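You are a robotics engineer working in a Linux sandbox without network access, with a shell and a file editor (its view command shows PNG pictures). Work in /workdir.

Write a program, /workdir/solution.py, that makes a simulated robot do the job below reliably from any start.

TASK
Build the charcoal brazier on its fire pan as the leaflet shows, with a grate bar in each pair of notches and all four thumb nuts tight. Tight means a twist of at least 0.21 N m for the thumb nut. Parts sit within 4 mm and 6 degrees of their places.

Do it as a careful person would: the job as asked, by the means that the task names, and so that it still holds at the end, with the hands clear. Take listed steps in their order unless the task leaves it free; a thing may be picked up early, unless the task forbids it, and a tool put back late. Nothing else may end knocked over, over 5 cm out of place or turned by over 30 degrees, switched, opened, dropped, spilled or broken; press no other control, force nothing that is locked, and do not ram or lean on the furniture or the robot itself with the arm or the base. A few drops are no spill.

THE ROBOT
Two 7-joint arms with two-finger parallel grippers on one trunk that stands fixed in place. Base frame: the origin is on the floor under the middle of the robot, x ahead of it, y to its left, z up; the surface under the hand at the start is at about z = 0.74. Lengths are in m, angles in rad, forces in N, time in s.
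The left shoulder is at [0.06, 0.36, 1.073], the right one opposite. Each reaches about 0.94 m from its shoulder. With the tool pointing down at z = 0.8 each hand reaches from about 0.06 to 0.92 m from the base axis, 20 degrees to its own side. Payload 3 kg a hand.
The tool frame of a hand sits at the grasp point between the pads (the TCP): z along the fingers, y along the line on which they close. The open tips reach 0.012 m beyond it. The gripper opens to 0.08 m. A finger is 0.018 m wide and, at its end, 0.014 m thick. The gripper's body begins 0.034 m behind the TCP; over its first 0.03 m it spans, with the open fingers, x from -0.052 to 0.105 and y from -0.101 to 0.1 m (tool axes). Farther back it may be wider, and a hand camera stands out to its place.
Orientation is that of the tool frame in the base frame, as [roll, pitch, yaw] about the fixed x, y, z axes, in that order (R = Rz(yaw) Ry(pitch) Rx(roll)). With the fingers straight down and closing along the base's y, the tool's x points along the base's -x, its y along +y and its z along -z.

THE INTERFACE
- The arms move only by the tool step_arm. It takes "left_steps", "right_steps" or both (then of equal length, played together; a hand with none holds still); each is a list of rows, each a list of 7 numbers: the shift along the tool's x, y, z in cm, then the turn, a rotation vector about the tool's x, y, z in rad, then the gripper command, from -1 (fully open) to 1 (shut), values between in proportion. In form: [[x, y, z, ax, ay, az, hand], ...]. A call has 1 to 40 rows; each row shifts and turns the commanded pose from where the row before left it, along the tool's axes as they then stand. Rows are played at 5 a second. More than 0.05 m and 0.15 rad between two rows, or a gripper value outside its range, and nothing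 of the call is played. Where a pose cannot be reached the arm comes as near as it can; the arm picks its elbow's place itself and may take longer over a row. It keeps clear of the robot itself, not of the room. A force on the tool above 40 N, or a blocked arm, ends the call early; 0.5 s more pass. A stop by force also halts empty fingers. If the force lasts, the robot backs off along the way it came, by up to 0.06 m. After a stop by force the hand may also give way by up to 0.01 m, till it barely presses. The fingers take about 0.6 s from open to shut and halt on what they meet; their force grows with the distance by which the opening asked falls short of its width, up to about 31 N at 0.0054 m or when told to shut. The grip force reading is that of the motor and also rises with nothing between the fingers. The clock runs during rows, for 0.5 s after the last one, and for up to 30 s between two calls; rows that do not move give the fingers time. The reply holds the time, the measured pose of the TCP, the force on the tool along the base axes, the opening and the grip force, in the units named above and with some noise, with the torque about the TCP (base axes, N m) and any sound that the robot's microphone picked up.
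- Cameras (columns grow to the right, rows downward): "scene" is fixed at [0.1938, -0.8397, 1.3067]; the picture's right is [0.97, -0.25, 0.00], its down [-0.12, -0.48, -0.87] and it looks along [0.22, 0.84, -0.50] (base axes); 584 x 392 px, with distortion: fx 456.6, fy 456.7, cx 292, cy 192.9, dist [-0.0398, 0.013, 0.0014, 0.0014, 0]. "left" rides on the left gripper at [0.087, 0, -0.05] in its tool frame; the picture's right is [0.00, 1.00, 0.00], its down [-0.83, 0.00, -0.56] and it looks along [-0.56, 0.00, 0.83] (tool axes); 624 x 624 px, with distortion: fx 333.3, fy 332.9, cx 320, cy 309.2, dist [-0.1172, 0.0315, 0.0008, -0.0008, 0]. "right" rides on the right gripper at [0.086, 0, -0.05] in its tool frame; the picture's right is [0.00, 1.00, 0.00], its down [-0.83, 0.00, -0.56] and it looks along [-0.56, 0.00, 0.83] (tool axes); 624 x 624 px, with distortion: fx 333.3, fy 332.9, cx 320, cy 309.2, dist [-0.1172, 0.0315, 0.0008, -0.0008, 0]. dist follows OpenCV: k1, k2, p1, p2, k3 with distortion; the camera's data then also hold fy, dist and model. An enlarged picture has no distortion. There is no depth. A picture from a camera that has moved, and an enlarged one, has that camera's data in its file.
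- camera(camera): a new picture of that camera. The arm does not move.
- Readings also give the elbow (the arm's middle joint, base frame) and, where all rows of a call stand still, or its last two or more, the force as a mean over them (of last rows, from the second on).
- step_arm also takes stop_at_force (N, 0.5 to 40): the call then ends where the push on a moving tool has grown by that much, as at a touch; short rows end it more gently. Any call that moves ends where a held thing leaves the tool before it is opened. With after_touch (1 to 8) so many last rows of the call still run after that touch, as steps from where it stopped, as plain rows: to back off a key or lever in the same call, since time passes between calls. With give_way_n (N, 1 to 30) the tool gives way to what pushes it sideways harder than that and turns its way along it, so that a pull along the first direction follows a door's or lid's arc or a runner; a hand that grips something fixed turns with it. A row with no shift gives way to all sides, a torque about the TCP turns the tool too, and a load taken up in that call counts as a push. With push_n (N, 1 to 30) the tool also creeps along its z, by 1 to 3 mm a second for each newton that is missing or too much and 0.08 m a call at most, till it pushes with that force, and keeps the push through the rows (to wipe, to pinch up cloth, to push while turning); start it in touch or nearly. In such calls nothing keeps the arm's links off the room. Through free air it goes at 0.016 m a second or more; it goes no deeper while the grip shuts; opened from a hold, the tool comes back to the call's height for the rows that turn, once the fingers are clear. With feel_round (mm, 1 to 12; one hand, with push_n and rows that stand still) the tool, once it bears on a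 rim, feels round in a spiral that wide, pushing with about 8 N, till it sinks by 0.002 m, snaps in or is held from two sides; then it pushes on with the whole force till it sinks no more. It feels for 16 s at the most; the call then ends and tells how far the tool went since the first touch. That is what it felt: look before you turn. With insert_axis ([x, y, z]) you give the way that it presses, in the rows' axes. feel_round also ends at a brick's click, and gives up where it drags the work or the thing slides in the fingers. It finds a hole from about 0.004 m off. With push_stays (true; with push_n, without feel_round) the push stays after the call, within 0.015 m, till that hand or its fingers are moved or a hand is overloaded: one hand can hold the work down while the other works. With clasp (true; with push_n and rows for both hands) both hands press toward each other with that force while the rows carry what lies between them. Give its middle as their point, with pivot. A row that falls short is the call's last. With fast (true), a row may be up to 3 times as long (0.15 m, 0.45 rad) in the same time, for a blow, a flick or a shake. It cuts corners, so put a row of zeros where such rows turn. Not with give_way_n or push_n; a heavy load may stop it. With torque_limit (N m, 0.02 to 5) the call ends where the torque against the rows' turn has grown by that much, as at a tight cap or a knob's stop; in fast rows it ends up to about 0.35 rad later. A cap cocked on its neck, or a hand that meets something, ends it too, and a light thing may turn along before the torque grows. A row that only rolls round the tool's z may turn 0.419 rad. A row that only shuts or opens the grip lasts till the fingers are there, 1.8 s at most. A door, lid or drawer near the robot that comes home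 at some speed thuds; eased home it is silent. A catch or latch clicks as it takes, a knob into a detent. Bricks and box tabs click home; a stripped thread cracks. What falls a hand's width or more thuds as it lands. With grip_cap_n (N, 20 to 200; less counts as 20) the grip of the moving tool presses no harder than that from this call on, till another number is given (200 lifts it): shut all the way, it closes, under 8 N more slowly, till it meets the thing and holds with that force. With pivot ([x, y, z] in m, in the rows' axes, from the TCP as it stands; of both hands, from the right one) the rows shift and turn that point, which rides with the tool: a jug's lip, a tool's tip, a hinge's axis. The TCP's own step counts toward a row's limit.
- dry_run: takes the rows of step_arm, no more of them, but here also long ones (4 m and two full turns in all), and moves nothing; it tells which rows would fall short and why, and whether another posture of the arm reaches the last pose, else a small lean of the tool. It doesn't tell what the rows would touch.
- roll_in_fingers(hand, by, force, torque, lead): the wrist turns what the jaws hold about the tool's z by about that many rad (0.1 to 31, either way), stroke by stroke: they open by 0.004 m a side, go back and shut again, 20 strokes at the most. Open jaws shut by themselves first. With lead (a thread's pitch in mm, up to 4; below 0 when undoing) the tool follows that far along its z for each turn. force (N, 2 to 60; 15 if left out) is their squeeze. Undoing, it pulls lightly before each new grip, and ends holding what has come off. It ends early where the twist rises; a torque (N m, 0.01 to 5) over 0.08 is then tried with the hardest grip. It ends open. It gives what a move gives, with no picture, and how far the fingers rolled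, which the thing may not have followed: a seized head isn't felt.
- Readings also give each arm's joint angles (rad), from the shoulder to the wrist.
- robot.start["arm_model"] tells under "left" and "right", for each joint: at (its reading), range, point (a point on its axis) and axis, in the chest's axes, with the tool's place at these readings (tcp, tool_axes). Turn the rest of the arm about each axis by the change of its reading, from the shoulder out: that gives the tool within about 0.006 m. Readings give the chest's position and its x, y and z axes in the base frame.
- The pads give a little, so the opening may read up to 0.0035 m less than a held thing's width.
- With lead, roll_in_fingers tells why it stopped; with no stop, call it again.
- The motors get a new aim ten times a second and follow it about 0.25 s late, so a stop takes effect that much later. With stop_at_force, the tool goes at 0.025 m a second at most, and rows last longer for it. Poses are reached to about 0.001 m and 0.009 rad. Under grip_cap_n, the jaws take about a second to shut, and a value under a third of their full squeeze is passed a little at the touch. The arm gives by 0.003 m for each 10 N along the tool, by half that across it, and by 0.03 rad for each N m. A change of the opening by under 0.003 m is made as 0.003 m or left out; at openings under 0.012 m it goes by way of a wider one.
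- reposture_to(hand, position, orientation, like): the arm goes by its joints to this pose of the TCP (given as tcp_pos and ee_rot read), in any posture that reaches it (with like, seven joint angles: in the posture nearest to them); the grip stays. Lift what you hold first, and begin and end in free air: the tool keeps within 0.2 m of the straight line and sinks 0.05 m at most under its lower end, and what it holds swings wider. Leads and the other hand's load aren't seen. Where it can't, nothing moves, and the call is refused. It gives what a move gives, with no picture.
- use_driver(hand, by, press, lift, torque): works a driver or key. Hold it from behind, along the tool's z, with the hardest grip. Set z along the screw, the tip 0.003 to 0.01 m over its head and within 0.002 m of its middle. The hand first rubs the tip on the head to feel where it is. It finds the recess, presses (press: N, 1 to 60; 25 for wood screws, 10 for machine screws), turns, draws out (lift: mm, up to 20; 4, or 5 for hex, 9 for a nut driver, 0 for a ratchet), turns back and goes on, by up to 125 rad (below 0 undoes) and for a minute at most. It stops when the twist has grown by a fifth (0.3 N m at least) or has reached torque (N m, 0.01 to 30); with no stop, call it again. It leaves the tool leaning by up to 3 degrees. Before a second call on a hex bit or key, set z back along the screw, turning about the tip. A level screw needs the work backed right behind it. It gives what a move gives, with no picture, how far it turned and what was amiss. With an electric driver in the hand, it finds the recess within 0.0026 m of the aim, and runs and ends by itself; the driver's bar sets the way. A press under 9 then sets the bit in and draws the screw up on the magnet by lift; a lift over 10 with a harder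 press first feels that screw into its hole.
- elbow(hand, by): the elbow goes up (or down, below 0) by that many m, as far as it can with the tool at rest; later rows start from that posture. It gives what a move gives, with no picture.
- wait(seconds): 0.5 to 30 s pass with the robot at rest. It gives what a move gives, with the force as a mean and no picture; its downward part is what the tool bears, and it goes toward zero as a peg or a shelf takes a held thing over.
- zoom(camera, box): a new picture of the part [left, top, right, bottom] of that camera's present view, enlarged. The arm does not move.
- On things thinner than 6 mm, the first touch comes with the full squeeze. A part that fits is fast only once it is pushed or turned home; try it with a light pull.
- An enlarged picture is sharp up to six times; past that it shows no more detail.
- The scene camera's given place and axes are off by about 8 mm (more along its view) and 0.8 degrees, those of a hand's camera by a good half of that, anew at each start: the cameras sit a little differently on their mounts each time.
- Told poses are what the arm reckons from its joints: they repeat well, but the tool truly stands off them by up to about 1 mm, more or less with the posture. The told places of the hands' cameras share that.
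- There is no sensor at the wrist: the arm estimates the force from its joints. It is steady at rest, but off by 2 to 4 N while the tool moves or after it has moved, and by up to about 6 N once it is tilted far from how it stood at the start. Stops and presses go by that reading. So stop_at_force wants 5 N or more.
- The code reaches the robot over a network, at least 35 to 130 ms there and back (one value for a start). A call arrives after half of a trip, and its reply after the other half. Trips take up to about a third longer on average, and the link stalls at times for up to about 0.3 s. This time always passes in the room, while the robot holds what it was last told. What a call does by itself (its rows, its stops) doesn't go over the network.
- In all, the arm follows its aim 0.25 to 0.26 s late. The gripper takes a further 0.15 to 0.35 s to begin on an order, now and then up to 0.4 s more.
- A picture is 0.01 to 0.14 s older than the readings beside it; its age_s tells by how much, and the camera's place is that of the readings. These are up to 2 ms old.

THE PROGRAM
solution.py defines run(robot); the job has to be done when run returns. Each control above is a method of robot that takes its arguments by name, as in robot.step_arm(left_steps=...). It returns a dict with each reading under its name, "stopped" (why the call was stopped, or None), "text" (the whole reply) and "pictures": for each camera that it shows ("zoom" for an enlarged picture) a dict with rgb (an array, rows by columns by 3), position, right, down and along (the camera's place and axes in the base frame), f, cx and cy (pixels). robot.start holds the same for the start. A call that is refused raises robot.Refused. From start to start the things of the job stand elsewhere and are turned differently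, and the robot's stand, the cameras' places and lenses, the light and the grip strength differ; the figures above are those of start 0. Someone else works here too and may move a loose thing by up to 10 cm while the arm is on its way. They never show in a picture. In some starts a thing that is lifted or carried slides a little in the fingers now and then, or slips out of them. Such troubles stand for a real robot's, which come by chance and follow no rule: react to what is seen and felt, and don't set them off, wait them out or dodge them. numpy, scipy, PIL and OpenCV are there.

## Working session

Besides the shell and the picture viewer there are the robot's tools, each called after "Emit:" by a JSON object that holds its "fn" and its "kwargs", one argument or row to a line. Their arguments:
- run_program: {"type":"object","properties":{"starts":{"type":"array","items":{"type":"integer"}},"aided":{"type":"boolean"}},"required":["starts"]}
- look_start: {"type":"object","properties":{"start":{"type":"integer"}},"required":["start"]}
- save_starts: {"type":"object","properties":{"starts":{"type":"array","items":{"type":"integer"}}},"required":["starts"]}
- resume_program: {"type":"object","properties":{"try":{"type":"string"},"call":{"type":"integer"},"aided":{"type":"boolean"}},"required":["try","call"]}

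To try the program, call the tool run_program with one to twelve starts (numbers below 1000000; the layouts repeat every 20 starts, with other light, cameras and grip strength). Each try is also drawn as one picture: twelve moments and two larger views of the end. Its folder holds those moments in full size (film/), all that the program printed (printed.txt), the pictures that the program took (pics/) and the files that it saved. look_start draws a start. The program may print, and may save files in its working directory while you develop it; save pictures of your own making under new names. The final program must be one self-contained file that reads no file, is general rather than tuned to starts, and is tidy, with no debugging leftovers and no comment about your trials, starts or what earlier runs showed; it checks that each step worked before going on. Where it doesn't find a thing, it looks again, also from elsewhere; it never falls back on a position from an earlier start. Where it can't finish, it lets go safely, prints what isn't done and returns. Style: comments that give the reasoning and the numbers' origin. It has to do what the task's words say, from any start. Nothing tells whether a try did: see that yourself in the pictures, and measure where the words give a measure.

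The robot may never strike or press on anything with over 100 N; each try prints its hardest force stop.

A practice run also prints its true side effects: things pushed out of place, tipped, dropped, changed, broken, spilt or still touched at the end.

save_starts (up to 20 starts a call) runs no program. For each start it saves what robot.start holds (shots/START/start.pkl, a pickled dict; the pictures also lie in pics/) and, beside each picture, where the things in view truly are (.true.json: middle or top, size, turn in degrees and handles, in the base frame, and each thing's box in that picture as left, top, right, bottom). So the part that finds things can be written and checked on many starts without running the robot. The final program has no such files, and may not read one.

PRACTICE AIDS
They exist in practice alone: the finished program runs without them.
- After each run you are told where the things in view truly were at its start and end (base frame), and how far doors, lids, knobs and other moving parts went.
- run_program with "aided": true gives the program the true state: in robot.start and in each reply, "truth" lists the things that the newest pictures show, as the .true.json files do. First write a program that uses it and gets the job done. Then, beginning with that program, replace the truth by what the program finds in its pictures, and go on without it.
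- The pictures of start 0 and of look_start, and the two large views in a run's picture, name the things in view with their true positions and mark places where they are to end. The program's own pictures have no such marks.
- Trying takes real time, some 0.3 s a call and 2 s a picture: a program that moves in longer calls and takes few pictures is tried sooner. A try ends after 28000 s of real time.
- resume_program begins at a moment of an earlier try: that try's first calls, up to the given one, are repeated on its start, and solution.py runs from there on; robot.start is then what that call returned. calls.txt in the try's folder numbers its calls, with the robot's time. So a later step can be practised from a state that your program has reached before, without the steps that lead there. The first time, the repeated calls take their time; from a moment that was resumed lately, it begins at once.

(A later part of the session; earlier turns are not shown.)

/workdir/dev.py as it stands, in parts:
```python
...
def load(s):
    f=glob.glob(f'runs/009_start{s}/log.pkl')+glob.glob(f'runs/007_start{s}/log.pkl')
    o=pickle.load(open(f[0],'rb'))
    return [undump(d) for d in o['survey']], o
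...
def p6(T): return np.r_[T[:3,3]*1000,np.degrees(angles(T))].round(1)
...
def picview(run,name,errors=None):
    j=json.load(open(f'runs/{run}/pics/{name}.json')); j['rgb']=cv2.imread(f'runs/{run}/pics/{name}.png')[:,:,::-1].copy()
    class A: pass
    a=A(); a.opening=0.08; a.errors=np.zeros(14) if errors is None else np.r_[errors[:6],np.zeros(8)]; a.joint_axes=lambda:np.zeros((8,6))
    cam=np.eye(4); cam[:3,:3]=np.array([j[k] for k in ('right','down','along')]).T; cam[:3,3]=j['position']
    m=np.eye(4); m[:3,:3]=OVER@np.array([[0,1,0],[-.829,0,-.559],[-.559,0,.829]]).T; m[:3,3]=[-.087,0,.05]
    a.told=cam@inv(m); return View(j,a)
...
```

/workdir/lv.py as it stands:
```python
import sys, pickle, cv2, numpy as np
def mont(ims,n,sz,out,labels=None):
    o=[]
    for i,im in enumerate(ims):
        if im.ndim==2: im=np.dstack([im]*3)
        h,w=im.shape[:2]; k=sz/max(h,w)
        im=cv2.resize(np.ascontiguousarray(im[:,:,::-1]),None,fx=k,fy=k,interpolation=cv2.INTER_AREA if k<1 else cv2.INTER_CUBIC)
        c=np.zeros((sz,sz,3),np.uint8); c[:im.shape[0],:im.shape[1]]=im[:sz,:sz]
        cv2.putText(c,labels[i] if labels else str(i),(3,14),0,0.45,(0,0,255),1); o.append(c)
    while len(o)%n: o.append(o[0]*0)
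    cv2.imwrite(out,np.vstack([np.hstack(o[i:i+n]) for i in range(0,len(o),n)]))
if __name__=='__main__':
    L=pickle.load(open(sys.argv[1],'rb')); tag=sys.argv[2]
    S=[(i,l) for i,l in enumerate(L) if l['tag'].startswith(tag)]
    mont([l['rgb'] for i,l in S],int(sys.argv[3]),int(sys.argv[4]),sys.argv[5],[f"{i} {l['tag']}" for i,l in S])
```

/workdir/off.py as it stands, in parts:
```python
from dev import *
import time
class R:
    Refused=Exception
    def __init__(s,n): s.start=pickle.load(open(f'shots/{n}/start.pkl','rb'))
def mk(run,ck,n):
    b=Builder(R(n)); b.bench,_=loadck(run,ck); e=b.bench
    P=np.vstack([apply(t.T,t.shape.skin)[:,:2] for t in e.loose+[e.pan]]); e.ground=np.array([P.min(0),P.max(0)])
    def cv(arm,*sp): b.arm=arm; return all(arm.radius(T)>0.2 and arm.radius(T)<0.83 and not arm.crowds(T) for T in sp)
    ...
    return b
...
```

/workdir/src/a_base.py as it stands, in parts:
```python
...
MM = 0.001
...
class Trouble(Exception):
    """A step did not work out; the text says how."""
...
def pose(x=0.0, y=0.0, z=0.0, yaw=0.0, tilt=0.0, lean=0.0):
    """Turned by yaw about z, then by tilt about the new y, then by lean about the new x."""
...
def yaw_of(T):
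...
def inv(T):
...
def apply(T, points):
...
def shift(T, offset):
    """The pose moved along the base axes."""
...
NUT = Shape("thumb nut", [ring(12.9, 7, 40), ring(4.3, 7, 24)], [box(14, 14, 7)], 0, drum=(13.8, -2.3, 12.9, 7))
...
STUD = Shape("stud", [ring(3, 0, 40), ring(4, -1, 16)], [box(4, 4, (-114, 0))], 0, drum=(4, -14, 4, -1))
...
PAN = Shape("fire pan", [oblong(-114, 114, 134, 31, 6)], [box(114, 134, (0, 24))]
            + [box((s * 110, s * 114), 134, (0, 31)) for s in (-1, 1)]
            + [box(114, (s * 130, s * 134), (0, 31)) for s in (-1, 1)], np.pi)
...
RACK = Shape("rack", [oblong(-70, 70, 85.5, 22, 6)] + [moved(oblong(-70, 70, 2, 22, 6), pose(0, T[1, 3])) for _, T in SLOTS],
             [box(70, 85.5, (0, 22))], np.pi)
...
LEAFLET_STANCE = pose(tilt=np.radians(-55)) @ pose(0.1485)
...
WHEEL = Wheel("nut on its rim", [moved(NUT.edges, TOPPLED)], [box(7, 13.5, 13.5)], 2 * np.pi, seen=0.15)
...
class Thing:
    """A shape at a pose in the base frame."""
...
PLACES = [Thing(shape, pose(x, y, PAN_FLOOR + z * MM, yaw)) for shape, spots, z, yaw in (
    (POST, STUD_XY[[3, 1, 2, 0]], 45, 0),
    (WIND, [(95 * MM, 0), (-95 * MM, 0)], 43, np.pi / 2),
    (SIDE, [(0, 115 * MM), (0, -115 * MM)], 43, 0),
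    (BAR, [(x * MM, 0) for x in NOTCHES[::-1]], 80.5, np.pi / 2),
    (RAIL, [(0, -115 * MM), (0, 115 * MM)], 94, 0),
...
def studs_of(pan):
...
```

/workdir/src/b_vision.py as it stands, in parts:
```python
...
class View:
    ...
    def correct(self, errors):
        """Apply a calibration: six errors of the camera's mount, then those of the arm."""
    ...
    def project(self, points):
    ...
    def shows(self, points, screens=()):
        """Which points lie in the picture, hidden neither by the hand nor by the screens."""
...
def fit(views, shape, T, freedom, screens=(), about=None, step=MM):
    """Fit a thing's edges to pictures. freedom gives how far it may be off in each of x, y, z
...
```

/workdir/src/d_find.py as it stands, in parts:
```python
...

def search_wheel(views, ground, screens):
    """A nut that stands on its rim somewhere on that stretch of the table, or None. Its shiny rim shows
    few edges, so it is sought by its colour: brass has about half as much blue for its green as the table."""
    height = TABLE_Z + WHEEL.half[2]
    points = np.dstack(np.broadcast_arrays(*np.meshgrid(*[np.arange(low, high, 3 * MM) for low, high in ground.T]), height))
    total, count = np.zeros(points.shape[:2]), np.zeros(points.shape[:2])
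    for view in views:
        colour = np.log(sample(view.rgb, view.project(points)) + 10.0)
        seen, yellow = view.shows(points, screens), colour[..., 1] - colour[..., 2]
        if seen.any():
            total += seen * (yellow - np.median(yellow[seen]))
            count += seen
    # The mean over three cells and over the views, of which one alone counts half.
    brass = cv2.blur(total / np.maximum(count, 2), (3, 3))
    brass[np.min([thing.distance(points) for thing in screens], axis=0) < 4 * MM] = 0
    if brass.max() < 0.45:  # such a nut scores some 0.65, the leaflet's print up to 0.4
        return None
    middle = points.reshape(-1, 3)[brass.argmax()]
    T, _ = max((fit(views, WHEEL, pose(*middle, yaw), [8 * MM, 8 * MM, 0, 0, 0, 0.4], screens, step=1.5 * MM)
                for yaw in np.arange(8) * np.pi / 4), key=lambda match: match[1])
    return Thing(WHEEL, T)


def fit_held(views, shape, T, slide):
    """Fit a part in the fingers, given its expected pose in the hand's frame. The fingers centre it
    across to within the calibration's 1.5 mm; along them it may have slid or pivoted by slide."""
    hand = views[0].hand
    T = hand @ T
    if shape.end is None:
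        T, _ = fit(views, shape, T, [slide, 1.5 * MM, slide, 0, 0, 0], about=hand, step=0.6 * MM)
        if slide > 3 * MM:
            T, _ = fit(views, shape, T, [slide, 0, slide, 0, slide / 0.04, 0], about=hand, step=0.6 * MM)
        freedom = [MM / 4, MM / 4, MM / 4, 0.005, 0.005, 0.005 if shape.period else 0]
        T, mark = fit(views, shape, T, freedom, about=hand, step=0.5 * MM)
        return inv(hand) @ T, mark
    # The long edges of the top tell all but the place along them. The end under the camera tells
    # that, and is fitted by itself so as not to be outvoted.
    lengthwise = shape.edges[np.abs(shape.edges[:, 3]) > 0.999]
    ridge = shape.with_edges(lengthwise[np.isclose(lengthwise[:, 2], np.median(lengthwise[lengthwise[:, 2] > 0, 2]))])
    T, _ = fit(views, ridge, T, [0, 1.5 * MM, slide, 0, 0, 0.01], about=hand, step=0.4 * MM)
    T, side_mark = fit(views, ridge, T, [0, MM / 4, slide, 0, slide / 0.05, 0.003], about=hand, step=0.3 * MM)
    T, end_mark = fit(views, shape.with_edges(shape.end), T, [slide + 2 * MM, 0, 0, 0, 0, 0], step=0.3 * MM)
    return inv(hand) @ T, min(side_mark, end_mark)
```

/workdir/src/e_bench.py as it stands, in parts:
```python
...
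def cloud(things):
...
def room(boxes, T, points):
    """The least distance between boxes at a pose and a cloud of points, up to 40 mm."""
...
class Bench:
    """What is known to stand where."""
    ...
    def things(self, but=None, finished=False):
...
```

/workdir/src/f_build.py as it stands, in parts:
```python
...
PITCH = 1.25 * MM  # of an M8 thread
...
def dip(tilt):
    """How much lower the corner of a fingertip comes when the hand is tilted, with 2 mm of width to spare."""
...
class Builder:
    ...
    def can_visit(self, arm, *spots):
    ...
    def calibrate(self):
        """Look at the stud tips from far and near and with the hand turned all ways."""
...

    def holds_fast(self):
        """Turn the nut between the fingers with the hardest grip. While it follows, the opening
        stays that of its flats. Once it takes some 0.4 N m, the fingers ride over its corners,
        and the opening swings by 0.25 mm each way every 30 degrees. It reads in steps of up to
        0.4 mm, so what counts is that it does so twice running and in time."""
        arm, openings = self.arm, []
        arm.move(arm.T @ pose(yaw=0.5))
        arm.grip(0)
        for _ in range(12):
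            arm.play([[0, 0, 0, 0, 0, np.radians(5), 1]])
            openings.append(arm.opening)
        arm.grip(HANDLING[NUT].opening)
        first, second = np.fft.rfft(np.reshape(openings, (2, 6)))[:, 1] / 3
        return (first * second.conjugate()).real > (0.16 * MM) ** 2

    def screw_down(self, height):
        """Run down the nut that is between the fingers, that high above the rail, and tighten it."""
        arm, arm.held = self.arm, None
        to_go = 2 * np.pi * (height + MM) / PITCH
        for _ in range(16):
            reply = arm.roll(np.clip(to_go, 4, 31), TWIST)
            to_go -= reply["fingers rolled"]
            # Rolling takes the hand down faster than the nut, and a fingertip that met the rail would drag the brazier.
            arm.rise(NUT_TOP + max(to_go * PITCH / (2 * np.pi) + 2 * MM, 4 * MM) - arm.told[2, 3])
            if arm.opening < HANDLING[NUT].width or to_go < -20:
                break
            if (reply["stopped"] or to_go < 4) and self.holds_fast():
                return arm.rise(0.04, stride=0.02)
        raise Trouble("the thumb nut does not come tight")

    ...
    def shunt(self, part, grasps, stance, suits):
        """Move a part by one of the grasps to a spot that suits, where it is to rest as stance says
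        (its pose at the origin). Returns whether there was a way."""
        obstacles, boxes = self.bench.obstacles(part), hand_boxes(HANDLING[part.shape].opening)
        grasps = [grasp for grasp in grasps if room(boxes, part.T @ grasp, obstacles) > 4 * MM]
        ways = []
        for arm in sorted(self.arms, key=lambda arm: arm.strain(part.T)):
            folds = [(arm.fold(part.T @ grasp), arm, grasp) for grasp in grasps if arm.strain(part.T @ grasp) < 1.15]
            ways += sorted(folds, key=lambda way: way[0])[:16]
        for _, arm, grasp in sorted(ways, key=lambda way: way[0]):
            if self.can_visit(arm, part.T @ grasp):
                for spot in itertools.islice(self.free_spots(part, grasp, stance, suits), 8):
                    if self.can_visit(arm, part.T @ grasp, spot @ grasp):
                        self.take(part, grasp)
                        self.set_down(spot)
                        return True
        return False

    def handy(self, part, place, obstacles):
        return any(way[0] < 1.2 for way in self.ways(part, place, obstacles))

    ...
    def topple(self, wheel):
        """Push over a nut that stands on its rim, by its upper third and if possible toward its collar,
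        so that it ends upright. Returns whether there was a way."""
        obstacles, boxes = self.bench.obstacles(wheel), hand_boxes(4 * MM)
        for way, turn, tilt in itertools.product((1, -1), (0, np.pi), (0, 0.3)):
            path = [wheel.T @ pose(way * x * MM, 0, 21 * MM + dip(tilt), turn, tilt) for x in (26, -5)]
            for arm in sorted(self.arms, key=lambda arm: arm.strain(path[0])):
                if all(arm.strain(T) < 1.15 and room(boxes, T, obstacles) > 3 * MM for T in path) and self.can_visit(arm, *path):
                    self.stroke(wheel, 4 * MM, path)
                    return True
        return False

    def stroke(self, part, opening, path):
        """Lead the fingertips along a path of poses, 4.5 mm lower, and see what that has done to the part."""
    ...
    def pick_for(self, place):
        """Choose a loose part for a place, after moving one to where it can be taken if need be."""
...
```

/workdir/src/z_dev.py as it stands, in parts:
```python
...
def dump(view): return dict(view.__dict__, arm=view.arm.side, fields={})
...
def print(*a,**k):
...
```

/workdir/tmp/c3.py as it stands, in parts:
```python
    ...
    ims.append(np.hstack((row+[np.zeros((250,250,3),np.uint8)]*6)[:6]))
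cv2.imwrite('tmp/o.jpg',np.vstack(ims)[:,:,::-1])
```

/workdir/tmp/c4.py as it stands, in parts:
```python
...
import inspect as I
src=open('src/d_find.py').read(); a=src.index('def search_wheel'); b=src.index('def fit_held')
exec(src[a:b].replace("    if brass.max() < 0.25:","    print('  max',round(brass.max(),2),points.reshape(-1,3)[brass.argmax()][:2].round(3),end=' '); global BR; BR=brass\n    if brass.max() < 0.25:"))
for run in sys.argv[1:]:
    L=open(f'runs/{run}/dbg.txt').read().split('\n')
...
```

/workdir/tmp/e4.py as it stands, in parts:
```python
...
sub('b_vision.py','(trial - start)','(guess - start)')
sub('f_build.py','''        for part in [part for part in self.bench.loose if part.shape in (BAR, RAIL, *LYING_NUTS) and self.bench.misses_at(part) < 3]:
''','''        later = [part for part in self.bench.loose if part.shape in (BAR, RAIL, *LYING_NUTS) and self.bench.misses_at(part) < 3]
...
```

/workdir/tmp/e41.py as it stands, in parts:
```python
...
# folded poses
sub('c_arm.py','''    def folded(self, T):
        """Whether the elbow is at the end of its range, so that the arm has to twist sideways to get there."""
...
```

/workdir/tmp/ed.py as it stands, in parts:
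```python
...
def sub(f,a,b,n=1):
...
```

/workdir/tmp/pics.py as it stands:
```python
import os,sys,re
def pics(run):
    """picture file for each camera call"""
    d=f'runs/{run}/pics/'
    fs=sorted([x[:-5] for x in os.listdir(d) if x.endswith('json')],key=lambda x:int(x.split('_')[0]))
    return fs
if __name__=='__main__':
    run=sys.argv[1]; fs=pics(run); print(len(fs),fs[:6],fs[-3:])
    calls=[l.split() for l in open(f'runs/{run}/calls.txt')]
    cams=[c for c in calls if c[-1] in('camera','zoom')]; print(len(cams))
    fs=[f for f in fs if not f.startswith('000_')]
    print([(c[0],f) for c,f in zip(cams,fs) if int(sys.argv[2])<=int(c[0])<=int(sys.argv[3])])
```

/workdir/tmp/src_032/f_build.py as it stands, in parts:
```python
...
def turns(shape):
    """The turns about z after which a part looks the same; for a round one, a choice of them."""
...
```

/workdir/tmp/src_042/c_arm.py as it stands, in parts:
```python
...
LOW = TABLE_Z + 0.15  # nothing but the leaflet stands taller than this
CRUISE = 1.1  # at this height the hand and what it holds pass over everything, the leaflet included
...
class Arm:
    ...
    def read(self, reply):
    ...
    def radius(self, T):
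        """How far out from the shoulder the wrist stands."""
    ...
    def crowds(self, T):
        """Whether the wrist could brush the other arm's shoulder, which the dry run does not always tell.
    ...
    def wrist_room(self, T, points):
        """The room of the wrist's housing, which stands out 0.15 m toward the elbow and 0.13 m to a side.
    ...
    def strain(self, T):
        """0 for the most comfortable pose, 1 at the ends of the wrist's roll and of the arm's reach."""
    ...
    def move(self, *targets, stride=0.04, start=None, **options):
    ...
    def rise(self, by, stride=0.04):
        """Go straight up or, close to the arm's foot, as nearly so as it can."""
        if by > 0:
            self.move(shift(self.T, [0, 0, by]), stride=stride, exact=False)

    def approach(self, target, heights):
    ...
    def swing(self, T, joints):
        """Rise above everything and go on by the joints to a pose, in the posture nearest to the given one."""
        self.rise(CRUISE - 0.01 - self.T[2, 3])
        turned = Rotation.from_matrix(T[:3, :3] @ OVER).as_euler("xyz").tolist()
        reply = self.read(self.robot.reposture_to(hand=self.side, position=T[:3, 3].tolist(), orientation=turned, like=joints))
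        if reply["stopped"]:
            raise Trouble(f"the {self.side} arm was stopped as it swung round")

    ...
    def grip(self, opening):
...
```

```bash
cd /workdir && cat > tmp/tl.py <<'E'
import sys,os,json,numpy as np
sys.path.insert(0,'/workdir'); sys.path.insert(0,'/workdir/tmp')
from dev import *
from pics import pics
run,a,b=sys.argv[1],int(sys.argv[2]),int(sys.argv[3])
calls=[l.split() for l in open(f'runs/{run}/calls.txt')]
cams=[c for c in calls if c[-1] in('camera','zoom')]; fs=[f for f in pics(run) if not f.startswith('000_')]
P={c[0]:f for c,f in zip(cams,fs)}; out=[]
for c in calls:
    if a<=int(c[0])<=b:
        if c[-1]=='camera':
            v=picview(run,P[c[0]]); out.append(f"\n{c[0]} {c[1]}s {P[c[0]]} {p6(v.hand).round().astype(int).tolist()}")
        else: out.append({'step_arm':'s','dry_run':'d','zoom':'z','reposture_to':'R','roll_in_fingers':'O'}.get(c[-1],c[-1]))
print(''.join(o if o[0]!='\n' else o+' ' for o in out))
E
./py tmp/tl.py 043_start300 690 960
```

```text
ssssssssssssssssds
708 1262.1s 762_right [406, -49, 984, 45, 0, 0] zds
712 1265.8s 766_right [393, -50, 984, 135, 0, 0] zdds
717 1272.1s 771_right [398, 63, 1082, 90, 0, 0] zzzzds
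724 1278.9s 778_right [352, 317, 883, 90, 0, 0] s
726 1283.9s 780_right [352, 317, 787, 90, 0, 0] ssssds
733 1294.7s 788_right [562, 26, 906, 90, 0, 0] zzdsssssssssssssssssds
756 1321.2s 811_right [459, 60, 1007, 135, 0, 0] zds
760 1325.0s 815_right [460, 59, 1007, 45, 0, 0] zsRRdds
768 1338.7s 823_left [399, 56, 1086, -90, 0, 0] zzzzds
775 1345.9s 830_left [394, 394, 887, -89, 0, 0] s
777 1350.9s 832_left [393, 397, 791, -89, 0, 0] ssssds
784 1361.8s 839_left [562, 94, 906, -90, -1, 0] zzdsssssssssssssssssds
807 1388.4s 863_left [420, 57, 1010, -45, 0, 0] zds
811 1392.1s 867_left [420, 58, 1010, -135, 0, 0] zddds
817 1404.1s 873_left [293, 422, 890, 85, 31, 0] s
819 1409.1s 875_left [295, 421, 794, 85, 32, 0] ssssdsssssdds
833 1439.2s 890_left [398, 56, 1086, -90, 0, 0] zzzzds
840 1445.2s 897_left [365, 515, 886, 0, 0, 0] s
842 1450.0s 899_left [367, 515, 791, 0, 0, 0] ssRds
848 1461.7s 905_left [403, 58, 1086, 0, 0, 0] zzzzds
855 1466.0s 912_left [660, 211, 1100, 29, 19, 0] ds
858 1468.5s 915_left [431, 209, 1102, 29, 19, 0] ds
861 1471.4s 918_left [433, 509, 1102, 29, 19, 0] ds
864 1473.9s 921_left [662, 507, 1100, 28, 18, 0] RRds
869 1481.5s 926_right [660, -91, 1096, 29, 19, 0] ds
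872 1484.8s 929_right [432, -90, 1096, 28, 19, -1] ds
875 1487.7s 932_right [432, -391, 1097, 29, 19, 0] ds
878 1490.2s 935_right [661, -392, 1096, 29, 19, 0] RRds
883 1515.1s 941_left [380, 59, 1011, -45, 0, 0] zds
887 1518.9s 945_left [379, 58, 1011, -135, 0, 0] zdds
892 1523.8s 950_left [401, 55, 1086, -90, -1, 0] zzzzds
899 1530.4s 957_left [445, 543, 888, 0, 0, 0] s
901 1535.5s 959_left [447, 542, 790, 0, 0, 0] ssssds
908 1546.2s 966_left [561, 93, 907, -90, 0, 0] zzdsssssssssssssssssds
931 1572.9s 989_left [380, 57, 1011, -45, 0, 0] zds
935 1576.7s 993_left [380, 58, 1010, -135, 0, 0] zddds
941 1588.1s 999_left [234, 452, 891, 84, 32, 0] s
943 1593.2s 1001_left [235, 452, 794, 84, 31, 0] ssssdsssssdds
957 1622.8s 1016_left [402, 56, 1084, -90, 0, 0] zzz
```

```bash
cd /workdir && ./py tmp/tl.py 043_start300 1060 1530 | grep -v " 110[0-9], \| 109[0-9], " | cut -c1-110
```

```text
sssssssssssssssssssds
1081 1775.6s 1142_left [398, -60, 1012, -135, 0, 0] zds
1085 1779.4s 1146_left [404, -60, 1010, -45, 0, 0] zdds
1090 1784.0s 1151_left [404, 58, 1085, 0, 0, 0] zzzzds
1097 1790.4s 1158_left [510, 381, 887, -78, 0, 0] s
1099 1795.4s 1160_left [510, 381, 790, -79, 0, 0] ssssds
1106 1805.7s 1167_left [387, 253, 932, 0, 0, 0] zzdssssssssssssssssssssds
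1132 1836.5s 1193_left [434, 140, 1004, -45, 17, 0] zds
1136 1840.7s 1197_left [397, 170, 1011, -135, 0, 0] zsRRdds
1144 1855.1s 1205_right [397, 61, 1081, 113, 0, 0] zzzds
1150 1861.4s 1211_right [580, -88, 884, 157, 0, 0] zs
1153 1866.4s 1215_right [578, -85, 788, 157, 0, 0] zssssds
1161 1878.6s 1223_right [302, 256, 931, 113, 0, 0] zdssssssssOsOOsssssssssssssssRds
1194 2108.8s 1257_right [401, 58, 1081, 0, 0, 0] zzzzzzzzds
1205 2112.0s 1268_right [432, 78, 1141, 0, 11, 0] ds
1208 2128.3s 1272_right [458, -14, 1081, 0, 0, 0] zzzzds
1243 2181.5s 1307_right [372, 141, 968, 123, 0, 0] zds
1247 2185.3s 1311_right [410, 134, 970, 32, 0, 0] zdds
1252 2188.1s 1316_right [458, -13, 1082, 0, 0, 0] zzzzdssssOsssssssssssssssssds
1282 2242.0s 1347_right [374, 142, 969, 122, 0, 0] zds
1286 2245.8s 1351_right [410, 134, 968, 32, 0, 0] zsRRdds
1294 2256.3s 1359_left [455, -16, 1086, -80, 0, 0] zzzds
1300 2262.3s 1365_left [570, 219, 886, -23, 0, 0] zs
1303 2267.2s 1368_left [572, 219, 791, -23, 0, 0] zssssds
1311 2277.1s 1376_left [591, 156, 934, -80, 0, 0] zdssssssOsOOsssssssssssssssRds
1342 2506.4s 1408_left [459, -14, 1085, 0, -1, 0] zzzzds
1377 2553.2s 1444_left [587, 57, 972, -57, 0, 0] zds
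1381 2556.9s 1448_left [551, 65, 973, -147, 0, 0] zdds
1386 2562.5s 1453_left [459, -14, 1085, 0, 0, 0] zzzzdssssOsssssssssssssssssds
1416 2603.4s 1483_left [586, 56, 973, -58, 0, 0] zds
1420 2607.2s 1487_left [551, 64, 973, -147, 0, 0] zdds
1425 2610.2s 1492_left [455, -17, 1086, -102, 0, 0] zzzzds
1432 2616.6s 1499_left [307, -206, 885, -158, 0, 0] zs
1435 2621.3s 1502_left [309, -205, 792, -157, 0, 0] zssssds
1443 2631.0s 1510_left [507, -224, 934, -102, -1, 0] zdssssssssOsOsOssssssssssssssssds
1477 2821.6s 1545_left [502, -161, 974, -148, 0, 0] zds
1481 2825.4s 1549_left [538, -168, 972, -58, 0, 0] zsRds
1487 2833.1s 1555_left [458, -14, 1085, 0, 0, 0] zzzzds
1522 2871.2s 1591_left [315, -119, 974, -147, 0, 0] zds
1526 2875.0s 1595_left [352, -128, 973, -57, 0, 0] zsRd
```

```bash
cd /workdir && for r in "1161 1194" "1311 1342" "1443 1477"; do set -- $r; awk -v a=$1 -v b=$2 '$1>=a&&$1<=b{printf "%s:%s%.1f ", $1, substr($4,1,2), $2-p} {p=$2} END{print "\n"}' runs/043_start300/calls.txt; done; grep -l "could not reach" runs/04[0-2]*/dbg.txt runs/03[2-9]*/dbg.txt | tr '\n' ' '; grep -h -B2 "PRINT.*could not reach" runs/04[0-2]*/dbg.txt | cut -c1-330 | head -40
```

```text
1161:ca0.1 1162:zo0.0 1163:dr0.6 1164:st1.5 1165:st1.2 1166:st1.1 1167:st1.2 1168:st1.2 1169:st2.0 1170:st2.4 1171:st0.9 1172:ro65.3 1173:st1.0 1174:ro63.0 1175:ro66.6 1176:st1.5 1177:st1.6 1178:st0.7 1179:st0.8 1180:st0.7 1181:st0.8 1182:st0.8 1183:st0.7 1184:st0.8 1185:st0.7 1186:st0.9 1187:st0.8 1188:st2.0 1189:st1.4 1190:st0.7 1191:re4.2 1192:dr0.0 1193:st3.0 1194:ca0.1 

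1311:ca0.1 1312:zo0.0 1313:dr0.4 1314:st1.7 1315:st1.2 1316:st1.2 1317:st1.1 1318:st1.2 1319:st2.6 1320:ro64.1 1321:st1.0 1322:ro61.5 1323:ro67.8 1324:st1.6 1325:st1.5 1326:st0.8 1327:st0.7 1328:st0.8 1329:st0.7 1330:st0.8 1331:st0.7 1332:st0.8 1333:st0.9 1334:st1.0 1335:st0.8 1336:st1.5 1337:st2.4 1338:st1.3 1339:re6.5 1340:dr0.0 1341:st2.6 1342:ca0.1 

1443:ca0.0 1444:zo0.1 1445:dr0.5 1446:st1.5 1447:st1.2 1448:st1.1 1449:st1.2 1450:st1.1 1451:st2.0 1452:st2.2 1453:st1.0 1454:ro63.3 1455:st0.9 1456:ro61.4 1457:st0.9 1458:ro34.1 1459:st1.6 1460:st1.6 1461:st0.7 1462:st0.8 1463:st0.8 1464:st0.8 1465:st0.7 1466:st0.8 1467:st0.8 1468:st0.7 1469:st0.8 1470:st0.7 1471:st0.8 1472:st0.7 1473:st1.4 1474:st1.4 1475:dr0.0 1476:st3.0 1477:ca0.0 

runs/040_start204/dbg.txt runs/040_start211/dbg.txt runs/040_start213/dbg.txt runs/042_start200/dbg.txt runs/042_start215/dbg.txt runs/033_start1/dbg.txt runs/035_start105/dbg.txt runs/035_start110/dbg.txt runs/035_start113/dbg.txt [752] drag TROUBLE the left arm could not reach where it was sent
[752] pick_for TROUBLE the left arm could not reach where it was sent
[752] PRINT Setback: the left arm could not reach where it was sent.
--
[869] drag TROUBLE the left arm could not reach where it was sent
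[869] pick_for TROUBLE the left arm could not reach where it was sent
[869] PRINT Setback: the left arm could not reach where it was sent.
--
[986] drag TROUBLE the left arm could not reach where it was sent
[986] pick_for TROUBLE the left arm could not reach where it was sent
[986] PRINT Setback: the left arm could not reach where it was sent.
--
[1103] drag TROUBLE the left arm could not reach where it was sent
[1103] pick_for TROUBLE the left arm could not reach where it was sent
[1103] PRINT Setback: the left arm could not reach where it was sent.
--
[1220] drag TROUBLE the left arm could not reach where it was sent
[1220] pick_for TROUBLE the left arm could not reach where it was sent
[1220] PRINT Setback: the left arm could not reach where it was sent.
--
[1337] drag TROUBLE the left arm could not reach where it was sent
[1337] pick_for TROUBLE the left arm could not reach where it was sent
[1337] PRINT Setback: the left arm could not reach where it was sent.
--
[751]    step_arm left p [0.3395 0.4231 0.8116] F [2.5, 0.4, 1.1] w 0.0217 | left hand out of reach, approached as far as the arm can: row 16 (row 16: the arm would meet the robot's body; short by 0.003 m and 0.0 rad) 
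[751] take TROUBLE the left arm could not reach where it was sent
[751] PRINT Setback: the left arm could not reach where it was sent.
--
[357]    step_arm right p [ 0.3246 -0.4157  0.9105] F [1.9, 0.8, 1.6] w 0.0384 | right hand out of reach, approached as far as the arm can: row 11 (row 11: the arm would meet the robot's body; short by 0.005 m and 0.0 rad) 
[357] take TROUBLE the right arm could not reach where it was sent
[357] PRINT Setback: the right arm could not reach where it was sent.
--
[387] shunt TROUBLE the left arm could not reach where it was sent
[387] pick_for TROUBLE the left arm could not reach where it was sent
[387] PRINT Setback: the left arm could not reach where it was sent.
--
[440] shunt TROUBLE the left arm could not reach where it was sent
[440] pick_for TROUBLE the left arm could not reach where it was sent
[440] PRINT Setback: the left arm could not reach where it was sent.
--
```

```bash
cd /workdir && for s in 300 301 302 303 304 305 306 307 308 309 310 311; do echo -n "$s: "; awk '{d=$2-p; p=$2; if ($4=="roll_in_fingers") {printf "O%.0f ", d; n=0; on=1} else if (on) { if ($4=="step_arm") n++; else { if (n>1) printf "[%d %s]  ", n, substr($4,1,3); on=0 } } } END{print ""}' runs/043_start$s/calls.txt; done; grep -h "roll_in_fingers" runs/042_start208/dbg.txt | head -4 | cut -c1-400; python3 -c "
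import pickle;d=pickle.load(open('shots/0/start.pkl','rb'));print(d['arm_model']['left']['range'],d['arm_model']['right']['range'])"
```

```text
300: O65 O63 O67 [15 rep]  O24 [17 dry]  O64 O62 O68 [15 rep]  O12 [17 dry]  O63 O61 O34 [16 dry]  
301: O67 O64 O35 [16 dry]  O65 O63 O34 [16 dry]  O65 O63 O35 [16 dry]  O65 O63 O36 [17 dry]  
302: O64 O61 O34 [16 dry]  O63 O61 O33 [16 dry]  O64 O62 O34 [16 dry]  O63 O61 O34 [17 dry]  
303: O68 O64 O25 [17 dry]  O65 O64 O34 [16 dry]  O64 O63 O35 [16 dry]  O65 O64 O34 [16 dry]  
304: O65 O61 O64 [17 dry]  O63 O61 O46 [16 dry]  O64 O62 O46 [16 dry]  O64 O61 O35 [16 dry]  
305: O67 O65 O36 [16 dry]  O66 O65 O35 [16 dry]  O66 O64 O36 [16 dry]  O66 O64 O59 [16 dry]  
306: O64 O63 O75 [16 dry]  O65 O63 O67 [16 dry]  O66 O64 O74 [16 dry]  O66 O62 O35 [16 dry]  
307: O67 O65 O34 [16 dry]  O65 O64 O66 [16 dry]  O65 O63 O35 [16 dry]  O66 O64 O34 [16 dry]  
308: O64 O63 O69 O45 [16 dry]  O65 O63 O75 [16 dry]  O66 O64 O67 [13 rep]  O70 [17 dry]  O64 O63 O48 [16 dry]  
309: O65 O63 O67 [16 dry]  O64 O61 O63 O36 [16 dry]  O64 O61 O68 [16 dry]  O13 [17 dry]  O64 O63 O62 O59 [17 dry]  
310: O67 O63 O70 [17 dry]  O66 O62 O35 [16 dry]  O67 O64 O36 [17 dry]  O65 O63 O49 [16 dry]  
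311: O67 O64 O35 [16 dry]  O64 O63 O35 [16 dry]  O64 O63 O37 [16 dry]  
[1025]    roll_in_fingers left p [0.4048 0.1248 0.8813] F [1.4, 1.1, -1.3] w 0.0422 | stops so far: 2, the hardest at 40 N fingers rolled: 17.977 strokes: 7
[1027]    roll_in_fingers left p [0.405  0.125  0.8817] F [0.8, 1.0, -0.4] w 0.0422 | stops so far: 2, the hardest at 40 N fingers rolled: 15.708 strokes: 6
[1028]    roll_in_fingers left p [0.4056 0.1255 0.8818] F [0.4, 1.1, -0.8] w 0.0422 | stops so far: 2, the hardest at 40 N fingers rolled: 7.121 strokes: 8
[1029]    roll_in_fingers left p [0.4057 0.1258 0.8819] F [1.0, 1.2, -0.8] w 0.0422 | stops so far: 2, the hardest at 40 N fingers rolled: 0.035 strokes: 2 stopped: the twist at the wrist rose to the torque asked for
[[-2.86234, 2.86234], [-1.72788, 1.72788], [-2.86234, 2.86234], [0.10472, 3.03687], [-2.86234, 2.86234], [-0.57596, 3.12414], [-3.64774, 2.07694]] [[-2.86234, 2.86234], [-1.72788, 1.72788], [-2.86234, 2.86234], [0.10472, 3.03687], [-2.86234, 2.86234], [-0.57596, 3.12414], [-3.64774, 2.07694]]
```

```bash
cd /workdir && cat > recal.py <<'E'
import sys,os; sys.path.insert(0,'/workdir'); sys.path.insert(0,'/workdir/tmp')
from off import *
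from pics import pics
def callpics(run):
    calls=[l.split() for l in open(f'runs/{run}/calls.txt')]
    cams=[c for c in calls if c[-1] in('camera','zoom')]; fs=[f for f in pics(run) if not f.startswith('000_')]
    return [(int(c[0]),f) for c,f in zip(cams,fs)]
def recal(run,pan):
    """mount errors of both cameras from the calibration pictures"""
    f=f'runs/{run}/recal.pkl'
    if os.path.exists(f): return pickle.load(open(f,'rb'))
    C=[x for x in callpics(run) if x[0]<135]; out={}
    for side in ('left','right'):
        class A: errors=np.zeros(14)
        arm=A(); P=Thing(PAN,pan.copy()); S=[]; cur=None
        for c,n in C:
            if 'zoom' not in n: cur=n; continue
            if side not in cur: continue
            v=picview(run,n,arm.errors); v.told_hand=picview(run,cur).told_hand; v.correct(arm.errors)
            st=studs_of(P); i=int(np.argmin([np.linalg.norm(v.project(s.at)-312) for s in st]))
            r=16*MM if len(S)<8 else 6*MM
            T,m=fit([v],STUD,st[i].T,[r,r,0,0,0,0],step=0.4*MM)
            if m>0.4: S.append((v,i,v.project(T[:3,3])))
            if len(S)>=4 and len(S)%4==0: mis=calibrate(arm,P,S)
        mis=calibrate(arm,P,S); print(side,len(S),np.median(mis),p6(P.T)); out[side]=arm.errors
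    pickle.dump(out,open(f,'wb')); return out
def survey_views(run,end,errs):
    names=[f for c,f in callpics(run) if end-34<c<=end and 'zoom' not in f][-8:]
    return [picview(run,n,errs['left' if 'left' in n else 'right']) for n in names],names
E
cat > tmp/c6.py <<'E'
from recal import *
src=open('src/d_find.py').read(); a=src.index('def search_wheel'); b=src.index('def fit_held')
exec(src[a:b].replace("    if brass.max() < 0.45:","    print('  max',round(brass.max(),2),points.reshape(-1,3)[brass.argmax()][:2].round(3),end=' '); global BR; BR=brass\n    if brass.max() < 0.2:"))
run='043_start311'; pan=pose(0.399,0.06,0.74); errs=recal(run,pan)
full=[(c,f) for c,f in callpics(run) if 'zoom' not in f]
ends=[full[i][0] for i in range(7,len(full)) if full[i][0]>1400 and all(abs(picview(run,full[j][1]).hand[2,3]-1.1)<0.008 for j in range(i-7,i+1))]; print(ends)
e=Bench(); e.pan=Thing(PAN,pan); e.built=PLACES[:17]; e.slots=[]; e.rack=Thing(RACK,pose(0.49,-0.2475,0.74,np.radians(-11+90)))
for u in ends[:3]:
    V,names=survey_views(run,u,errs); r=search_wheel(V,np.array([[0.2,-0.5],[0.68,0.55]]),e.things()); print(r and p6(r.T))
ims=[]
for v in V:
    if v.shows(r.at):
        uu,w=v.project(r.at).astype(int); im=np.pad(v.rgb,((60,60),(60,60),(0,0)))[w+10:w+110,uu+10:uu+110]; ims.append(cv2.resize(im,(250,250),interpolation=cv2.INTER_CUBIC))
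cv2.imwrite('tmp/o.jpg',np.hstack(ims)[:,:,::-1])
E
PYTHONPATH=. ./py tmp/c6.py
```

```text
Traceback (most recent call last):
  File "/workdir/tmp/c6.py", line 1, in <module>
    from recal import *
  File "/workdir/recal.py", line 2, in <module>
    from off import *
  File "/workdir/tmp/off.py", line 1, in <module>
    from dev import *
  File "/workdir/dev.py", line 1, in <module>
    import glob, pickle, numpy as np, cv2, sys
ModuleNotFoundError: No module named 'cv2'
```

View /workdir/tmp/o.jpg

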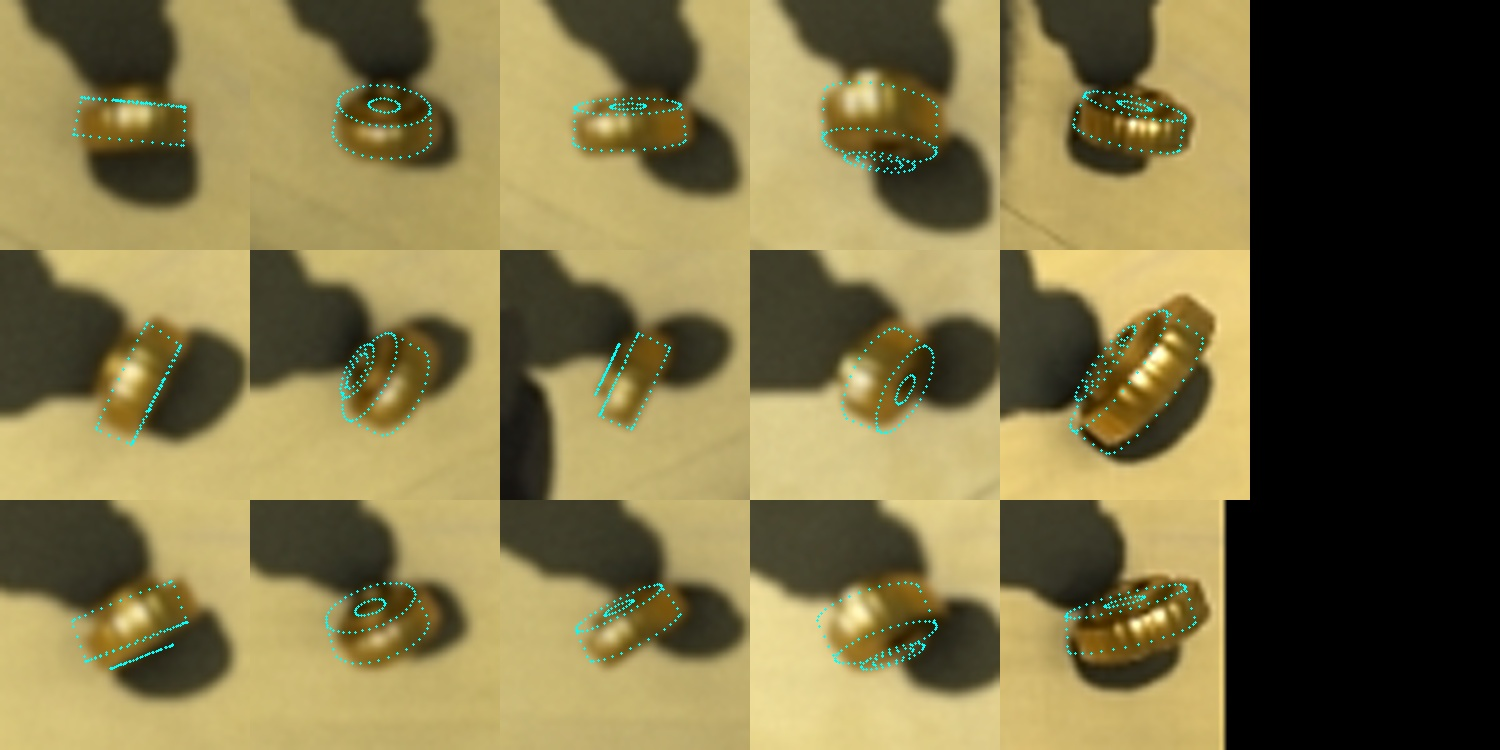

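```bash
cd /workdir && sed -i '1i import sys; sys.path.insert(0,"/workdir")' tmp/c6.py && ./py tmp/c6.py
```

```text
left 23 0.00015657185813259416 [399.5  59.1 740.    0.1   0.    0. ]
right 24 0.00023352331571354569 [399.5  60.1 740.   -0.    0.    0. ]
[1452, 1497, 1542, 1587, 1632, 1677, 1722, 1767, 1812, 1857, 1902]
  max 0.65 [ 0.524 -0.104] [ 529.1 -109.1  753.5 -142.6    0.     0. ]
  max 0.63 [ 0.533 -0.116] [ 529.  -109.3  753.5 -142.7    0.     0. ]
  max 0.61 [ 0.533 -0.11 ] [ 529.2 -109.5  753.5 -142.6    0.     0. ]
```

View /workdir/tmp/o.jpg

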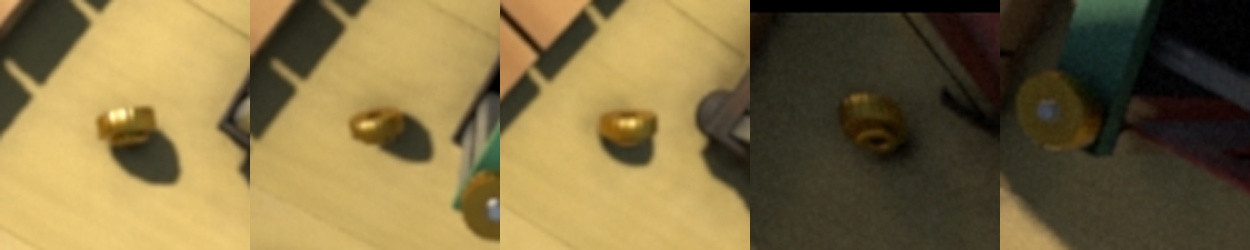

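```bash
cd /workdir && cat > tmp/e5.py <<'E'
import sys; sys.path.insert(0,'/workdir/tmp')
from ed import sub
sub('f_build.py','''        for way, turn, tilt in itertools.product((1, -1), (0, np.pi), (0, 0.3)):
            path = [wheel.T @ pose(way * x * MM, 0, 21 * MM + dip(tilt), turn, tilt) for x in (26, -5)]
            for arm in sorted(self.arms, key=lambda arm: arm.strain(path[0])):
                if all(arm.strain(T) < 1.15 and room(boxes, T, obstacles) > 3 * MM for T in path) and self.can_visit(arm, *path):
                    self.stroke(wheel, 4 * MM, path)
                    return True
        return False
''','''        ways = []
        for way, slant, tilt, turn in itertools.product((0, np.pi), (0, 0.5, -0.5), (0, 0.3, -0.3), turns(NUT)):
            push, hand = wheel.T @ pose(yaw=way + slant), pose(yaw=yaw_of(self.bench.pan.T)) @ turn @ pose(tilt=tilt)
            # The shut fingertips stand out from the hand's axis by 9 to 18 mm.
            path = [shift(hand, apply(push, [x, 0, 21 * MM + dip(tilt)])) for x in (38 * MM, -2 * MM)]
            gap = min(room(NUT.boxes, push @ pose(-10 * MM), obstacles), *(room(boxes, T, obstacles) for T in path))
            if gap > 2.5 * MM:
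                cost = way / 10 + abs(slant) + abs(tilt) + 3 * MM / gap
                ways += [(cost + arm.strain(path[0]), arm, path) for arm in self.arms if arm.strain(path[0]) < 1.15]
        for _, arm, path in sorted(ways, key=lambda way: way[0])[:24]:
            if self.can_visit(arm, *path):
                self.stroke(wheel, 4 * MM, path)
                return True
        return False
''')
sub('c_arm.py','''        """Go straight up or, close to the arm's foot, as nearly so as it can."""
        if by > 0:
            self.move(shift(self.T, [0, 0, by]), stride=stride, exact=False)
''','''        """Go straight up or, close to the arm's foot or to the end of a joint's range, as nearly so as it can."""
        top = self.T[2, 3] + by
        while by > 0:
            self.move(shift(self.T, [0, 0, by]), stride=stride, exact=False)
            # A row that falls short ends its call, so the rest is asked for again as long as that helps.
            rest = top - self.T[2, 3]
            by = rest if 5 * MM < rest < by - 2 * MM else 0
''')
sub('c_arm.py','''        self.rise(CRUISE - 0.01 - self.T[2, 3])
''','''        self.rise(CRUISE - 0.01 - self.T[2, 3])
        if self.T[2, 3] < LOW + 0.06:  # on such a way the hand may sink by 0.05
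            raise Trouble(f"the {self.side} hand cannot be lifted clear")
''')
sub('f_build.py','''    def holds_fast(self):
        """Turn the nut between the fingers with the hardest grip. While it follows, the opening
        stays that of its flats. Once it takes some 0.4 N m, the fingers ride over its corners,
        and the opening swings by 0.25 mm each way every 30 degrees. It reads in steps of up to
        0.4 mm, so what counts is that it does so twice running and in time."""
        arm, openings = self.arm, []
        arm.move(arm.T @ pose(yaw=0.5))
''','''    def holds_fast(self, yaw):
        """Turn the nut between the fingers with the hardest grip, across that yaw. While it follows,
        the opening stays that of its flats. Once it takes some 0.4 N m, the fingers ride over its
        corners, and the opening swings by 0.25 mm each way every 30 degrees. It reads in steps of
        up to 0.4 mm, so what counts is that it does so twice running and in time."""
        arm, openings = self.arm, []
        arm.move(pose(*arm.T[:3, 3], yaw + 0.5))
''')
sub('f_build.py','''        to_go = 2 * np.pi * (height + MM) / PITCH
''','''        to_go = 2 * np.pi * (height + MM) / PITCH
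        easy = yaw_of(arm.T)  # rolling may leave the wrist at the end of its range
''')
sub('f_build.py','''self.holds_fast():''','''self.holds_fast(easy):''')
E
python3 tmp/e5.py; cat > tmp/c7.py <<'E'
import sys; sys.path.insert(0,"/workdir")
from off import *
b=mk('042_start200',1564,0); e=b.bench
def cv(arm,*sp):
    ob=cloud(e.things()); ok=all(0.255<arm.radius(T)<0.82 and not arm.crowds(T) and arm.wrist_room(T,ob)>5*MM for T in sp)
    if ok: b.arm=arm
    return ok
b.can_visit=cv
e.pan.T=pose(0.399,0.06,0.74); e.rack=Thing(RACK,pose(0.49,-0.2475,0.74,np.radians(79)))
e.loose=[Thing(WHEEL,pose(0.529,-0.109,0.7535,np.radians(-142.6)))]
b.stroke=lambda p,o,path:print('   stroke',b.arm.side,p6(path[0]),p6(path[-1]))
t=time.time(); print(b.topple(e.loose[0]),time.time()-t)
b.stroke=lambda *a:None
for d in (0.015,0.025,0.035,0.05,0.07):
    print(d,[ ''.join('x.'[1-b.topple(Thing(WHEEL,pose(*p,0.7535,y)))] for y in np.arange(4)*np.pi/4) for p in ((0.42,0.06+0.134+d),(0.399+0.114+d,0.08),(0.399-0.114-d,0.0))],flush=True)
E
sed -i 's/^b.stroke=lambda \*a:None/b.stroke=lambda *a:None; e.loose=[]/' tmp/c7.py; timeout 570 ./py tmp/c7.py
```

```text
   stroke right [ 498.8 -132.1  777.2  112.5  -17.2    0. ] [ 530.6 -107.8  777.2  112.5  -17.2    0. ]
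True 2.5803418159484863
0.015 ['....', '....', '....']
0.025 ['....', '..x.', '.xxx']
0.035 ['xxxx', '....', 'xxxx']
0.05 ['xxxx', '.xxx', 'xxxx']
0.07 ['xxxx', '.xxx', 'xxxx']
```

```bash
cd /workdir && cat > tmp/c8.py <<'E'
import sys; sys.path.insert(0,"/workdir")
from off import *
b=mk('042_start200',1564,0); e=b.bench
def cv(arm,*sp):
    ob=cloud(e.things()); ok=all(0.255<arm.radius(T)<0.82 and not arm.crowds(T) and arm.wrist_room(T,ob)>5*MM for T in sp)
    if ok: b.arm=arm
    return ok
b.can_visit=cv
print(p6(e.pan.T),p6(e.leaflet.T@inv(LEAFLET_STANCE)),p6(e.rack.T),len(e.built))
class Done(Exception): pass
def st(*a): raise Done('d')
def tk(*a): raise Done('s')
b.stroke=st; b.take=tk
def test(p):
    e.loose=[Thing(NUT,e.pan.T@pose(*p,7*MM))]; e.misses=[]
    try: b.pick_for(PLACES[-1]); return 'x'
    except Done as d: return str(d)
    except Trouble: return '.'
for d in eval(sys.argv[1]):
    d=d*MM; t=time.time()
    print(d,[''.join(test(p) for p in P) for P in ([(x,0.134+d) for x in (-0.09,0,0.06)],[(x,-0.134-d) for x in (-0.09,0,0.06)],[(0.114+d,y) for y in (-0.11,0,0.07)],[(-0.114-d,y) for y in (-0.11,0,0.07)])],round(time.time()-t),flush=True)
E
timeout 570 ./py tmp/c8.py "(14,18,22,28,36,46)"
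```

```text
[399.   60.5 740.   -0.    0.    0. ] [627.3 157.3 740.    2.7   0.    0. ] [ 475.4 -239.1  740.   -81.5    0.     0. ] 17
0.014 ['...', '...', '...', '...'] 9
0.018000000000000002 ['...', '...', '...', '...'] 9
0.022 ['...', '...', '...', '...'] 9
0.028 ['...', '...', '...', '...'] 9
0.036000000000000004 ['...', '...', '...', '...'] 17
0.046 ['...', '...', '.x.', '.x.'] 30
```

```bash
cd /workdir && sed -i "s/^def cv(arm/e.ground=pickle.load(open('runs\/042_start200\/ck1564.pkl','rb'))['ground']; print(e.ground)\ndef cv(arm/" tmp/c8.py && timeout 570 ./py tmp/c8.py "(14,18,22,28,36,46)"
```

```text
[[ 0.2075 -0.3828]
 [ 0.5949  0.5219]]
[399.   60.5 740.   -0.    0.    0. ] [627.3 157.3 740.    2.7   0.    0. ] [ 475.4 -239.1  740.   -81.5    0.     0. ] 17
0.014 ['...', '...', '...', '...'] 9
0.018000000000000002 ['...', '...', '...', '...'] 9
0.022 ['.d.', '...', '...', '.dd'] 10
0.028 ['.d.', '...', '...', '.dd'] 9
0.036000000000000004 ['dsd', 'ds.', '...', 'dss'] 11
0.046 ['sss', 'sss', 'sx.', 'sxs'] 10
```

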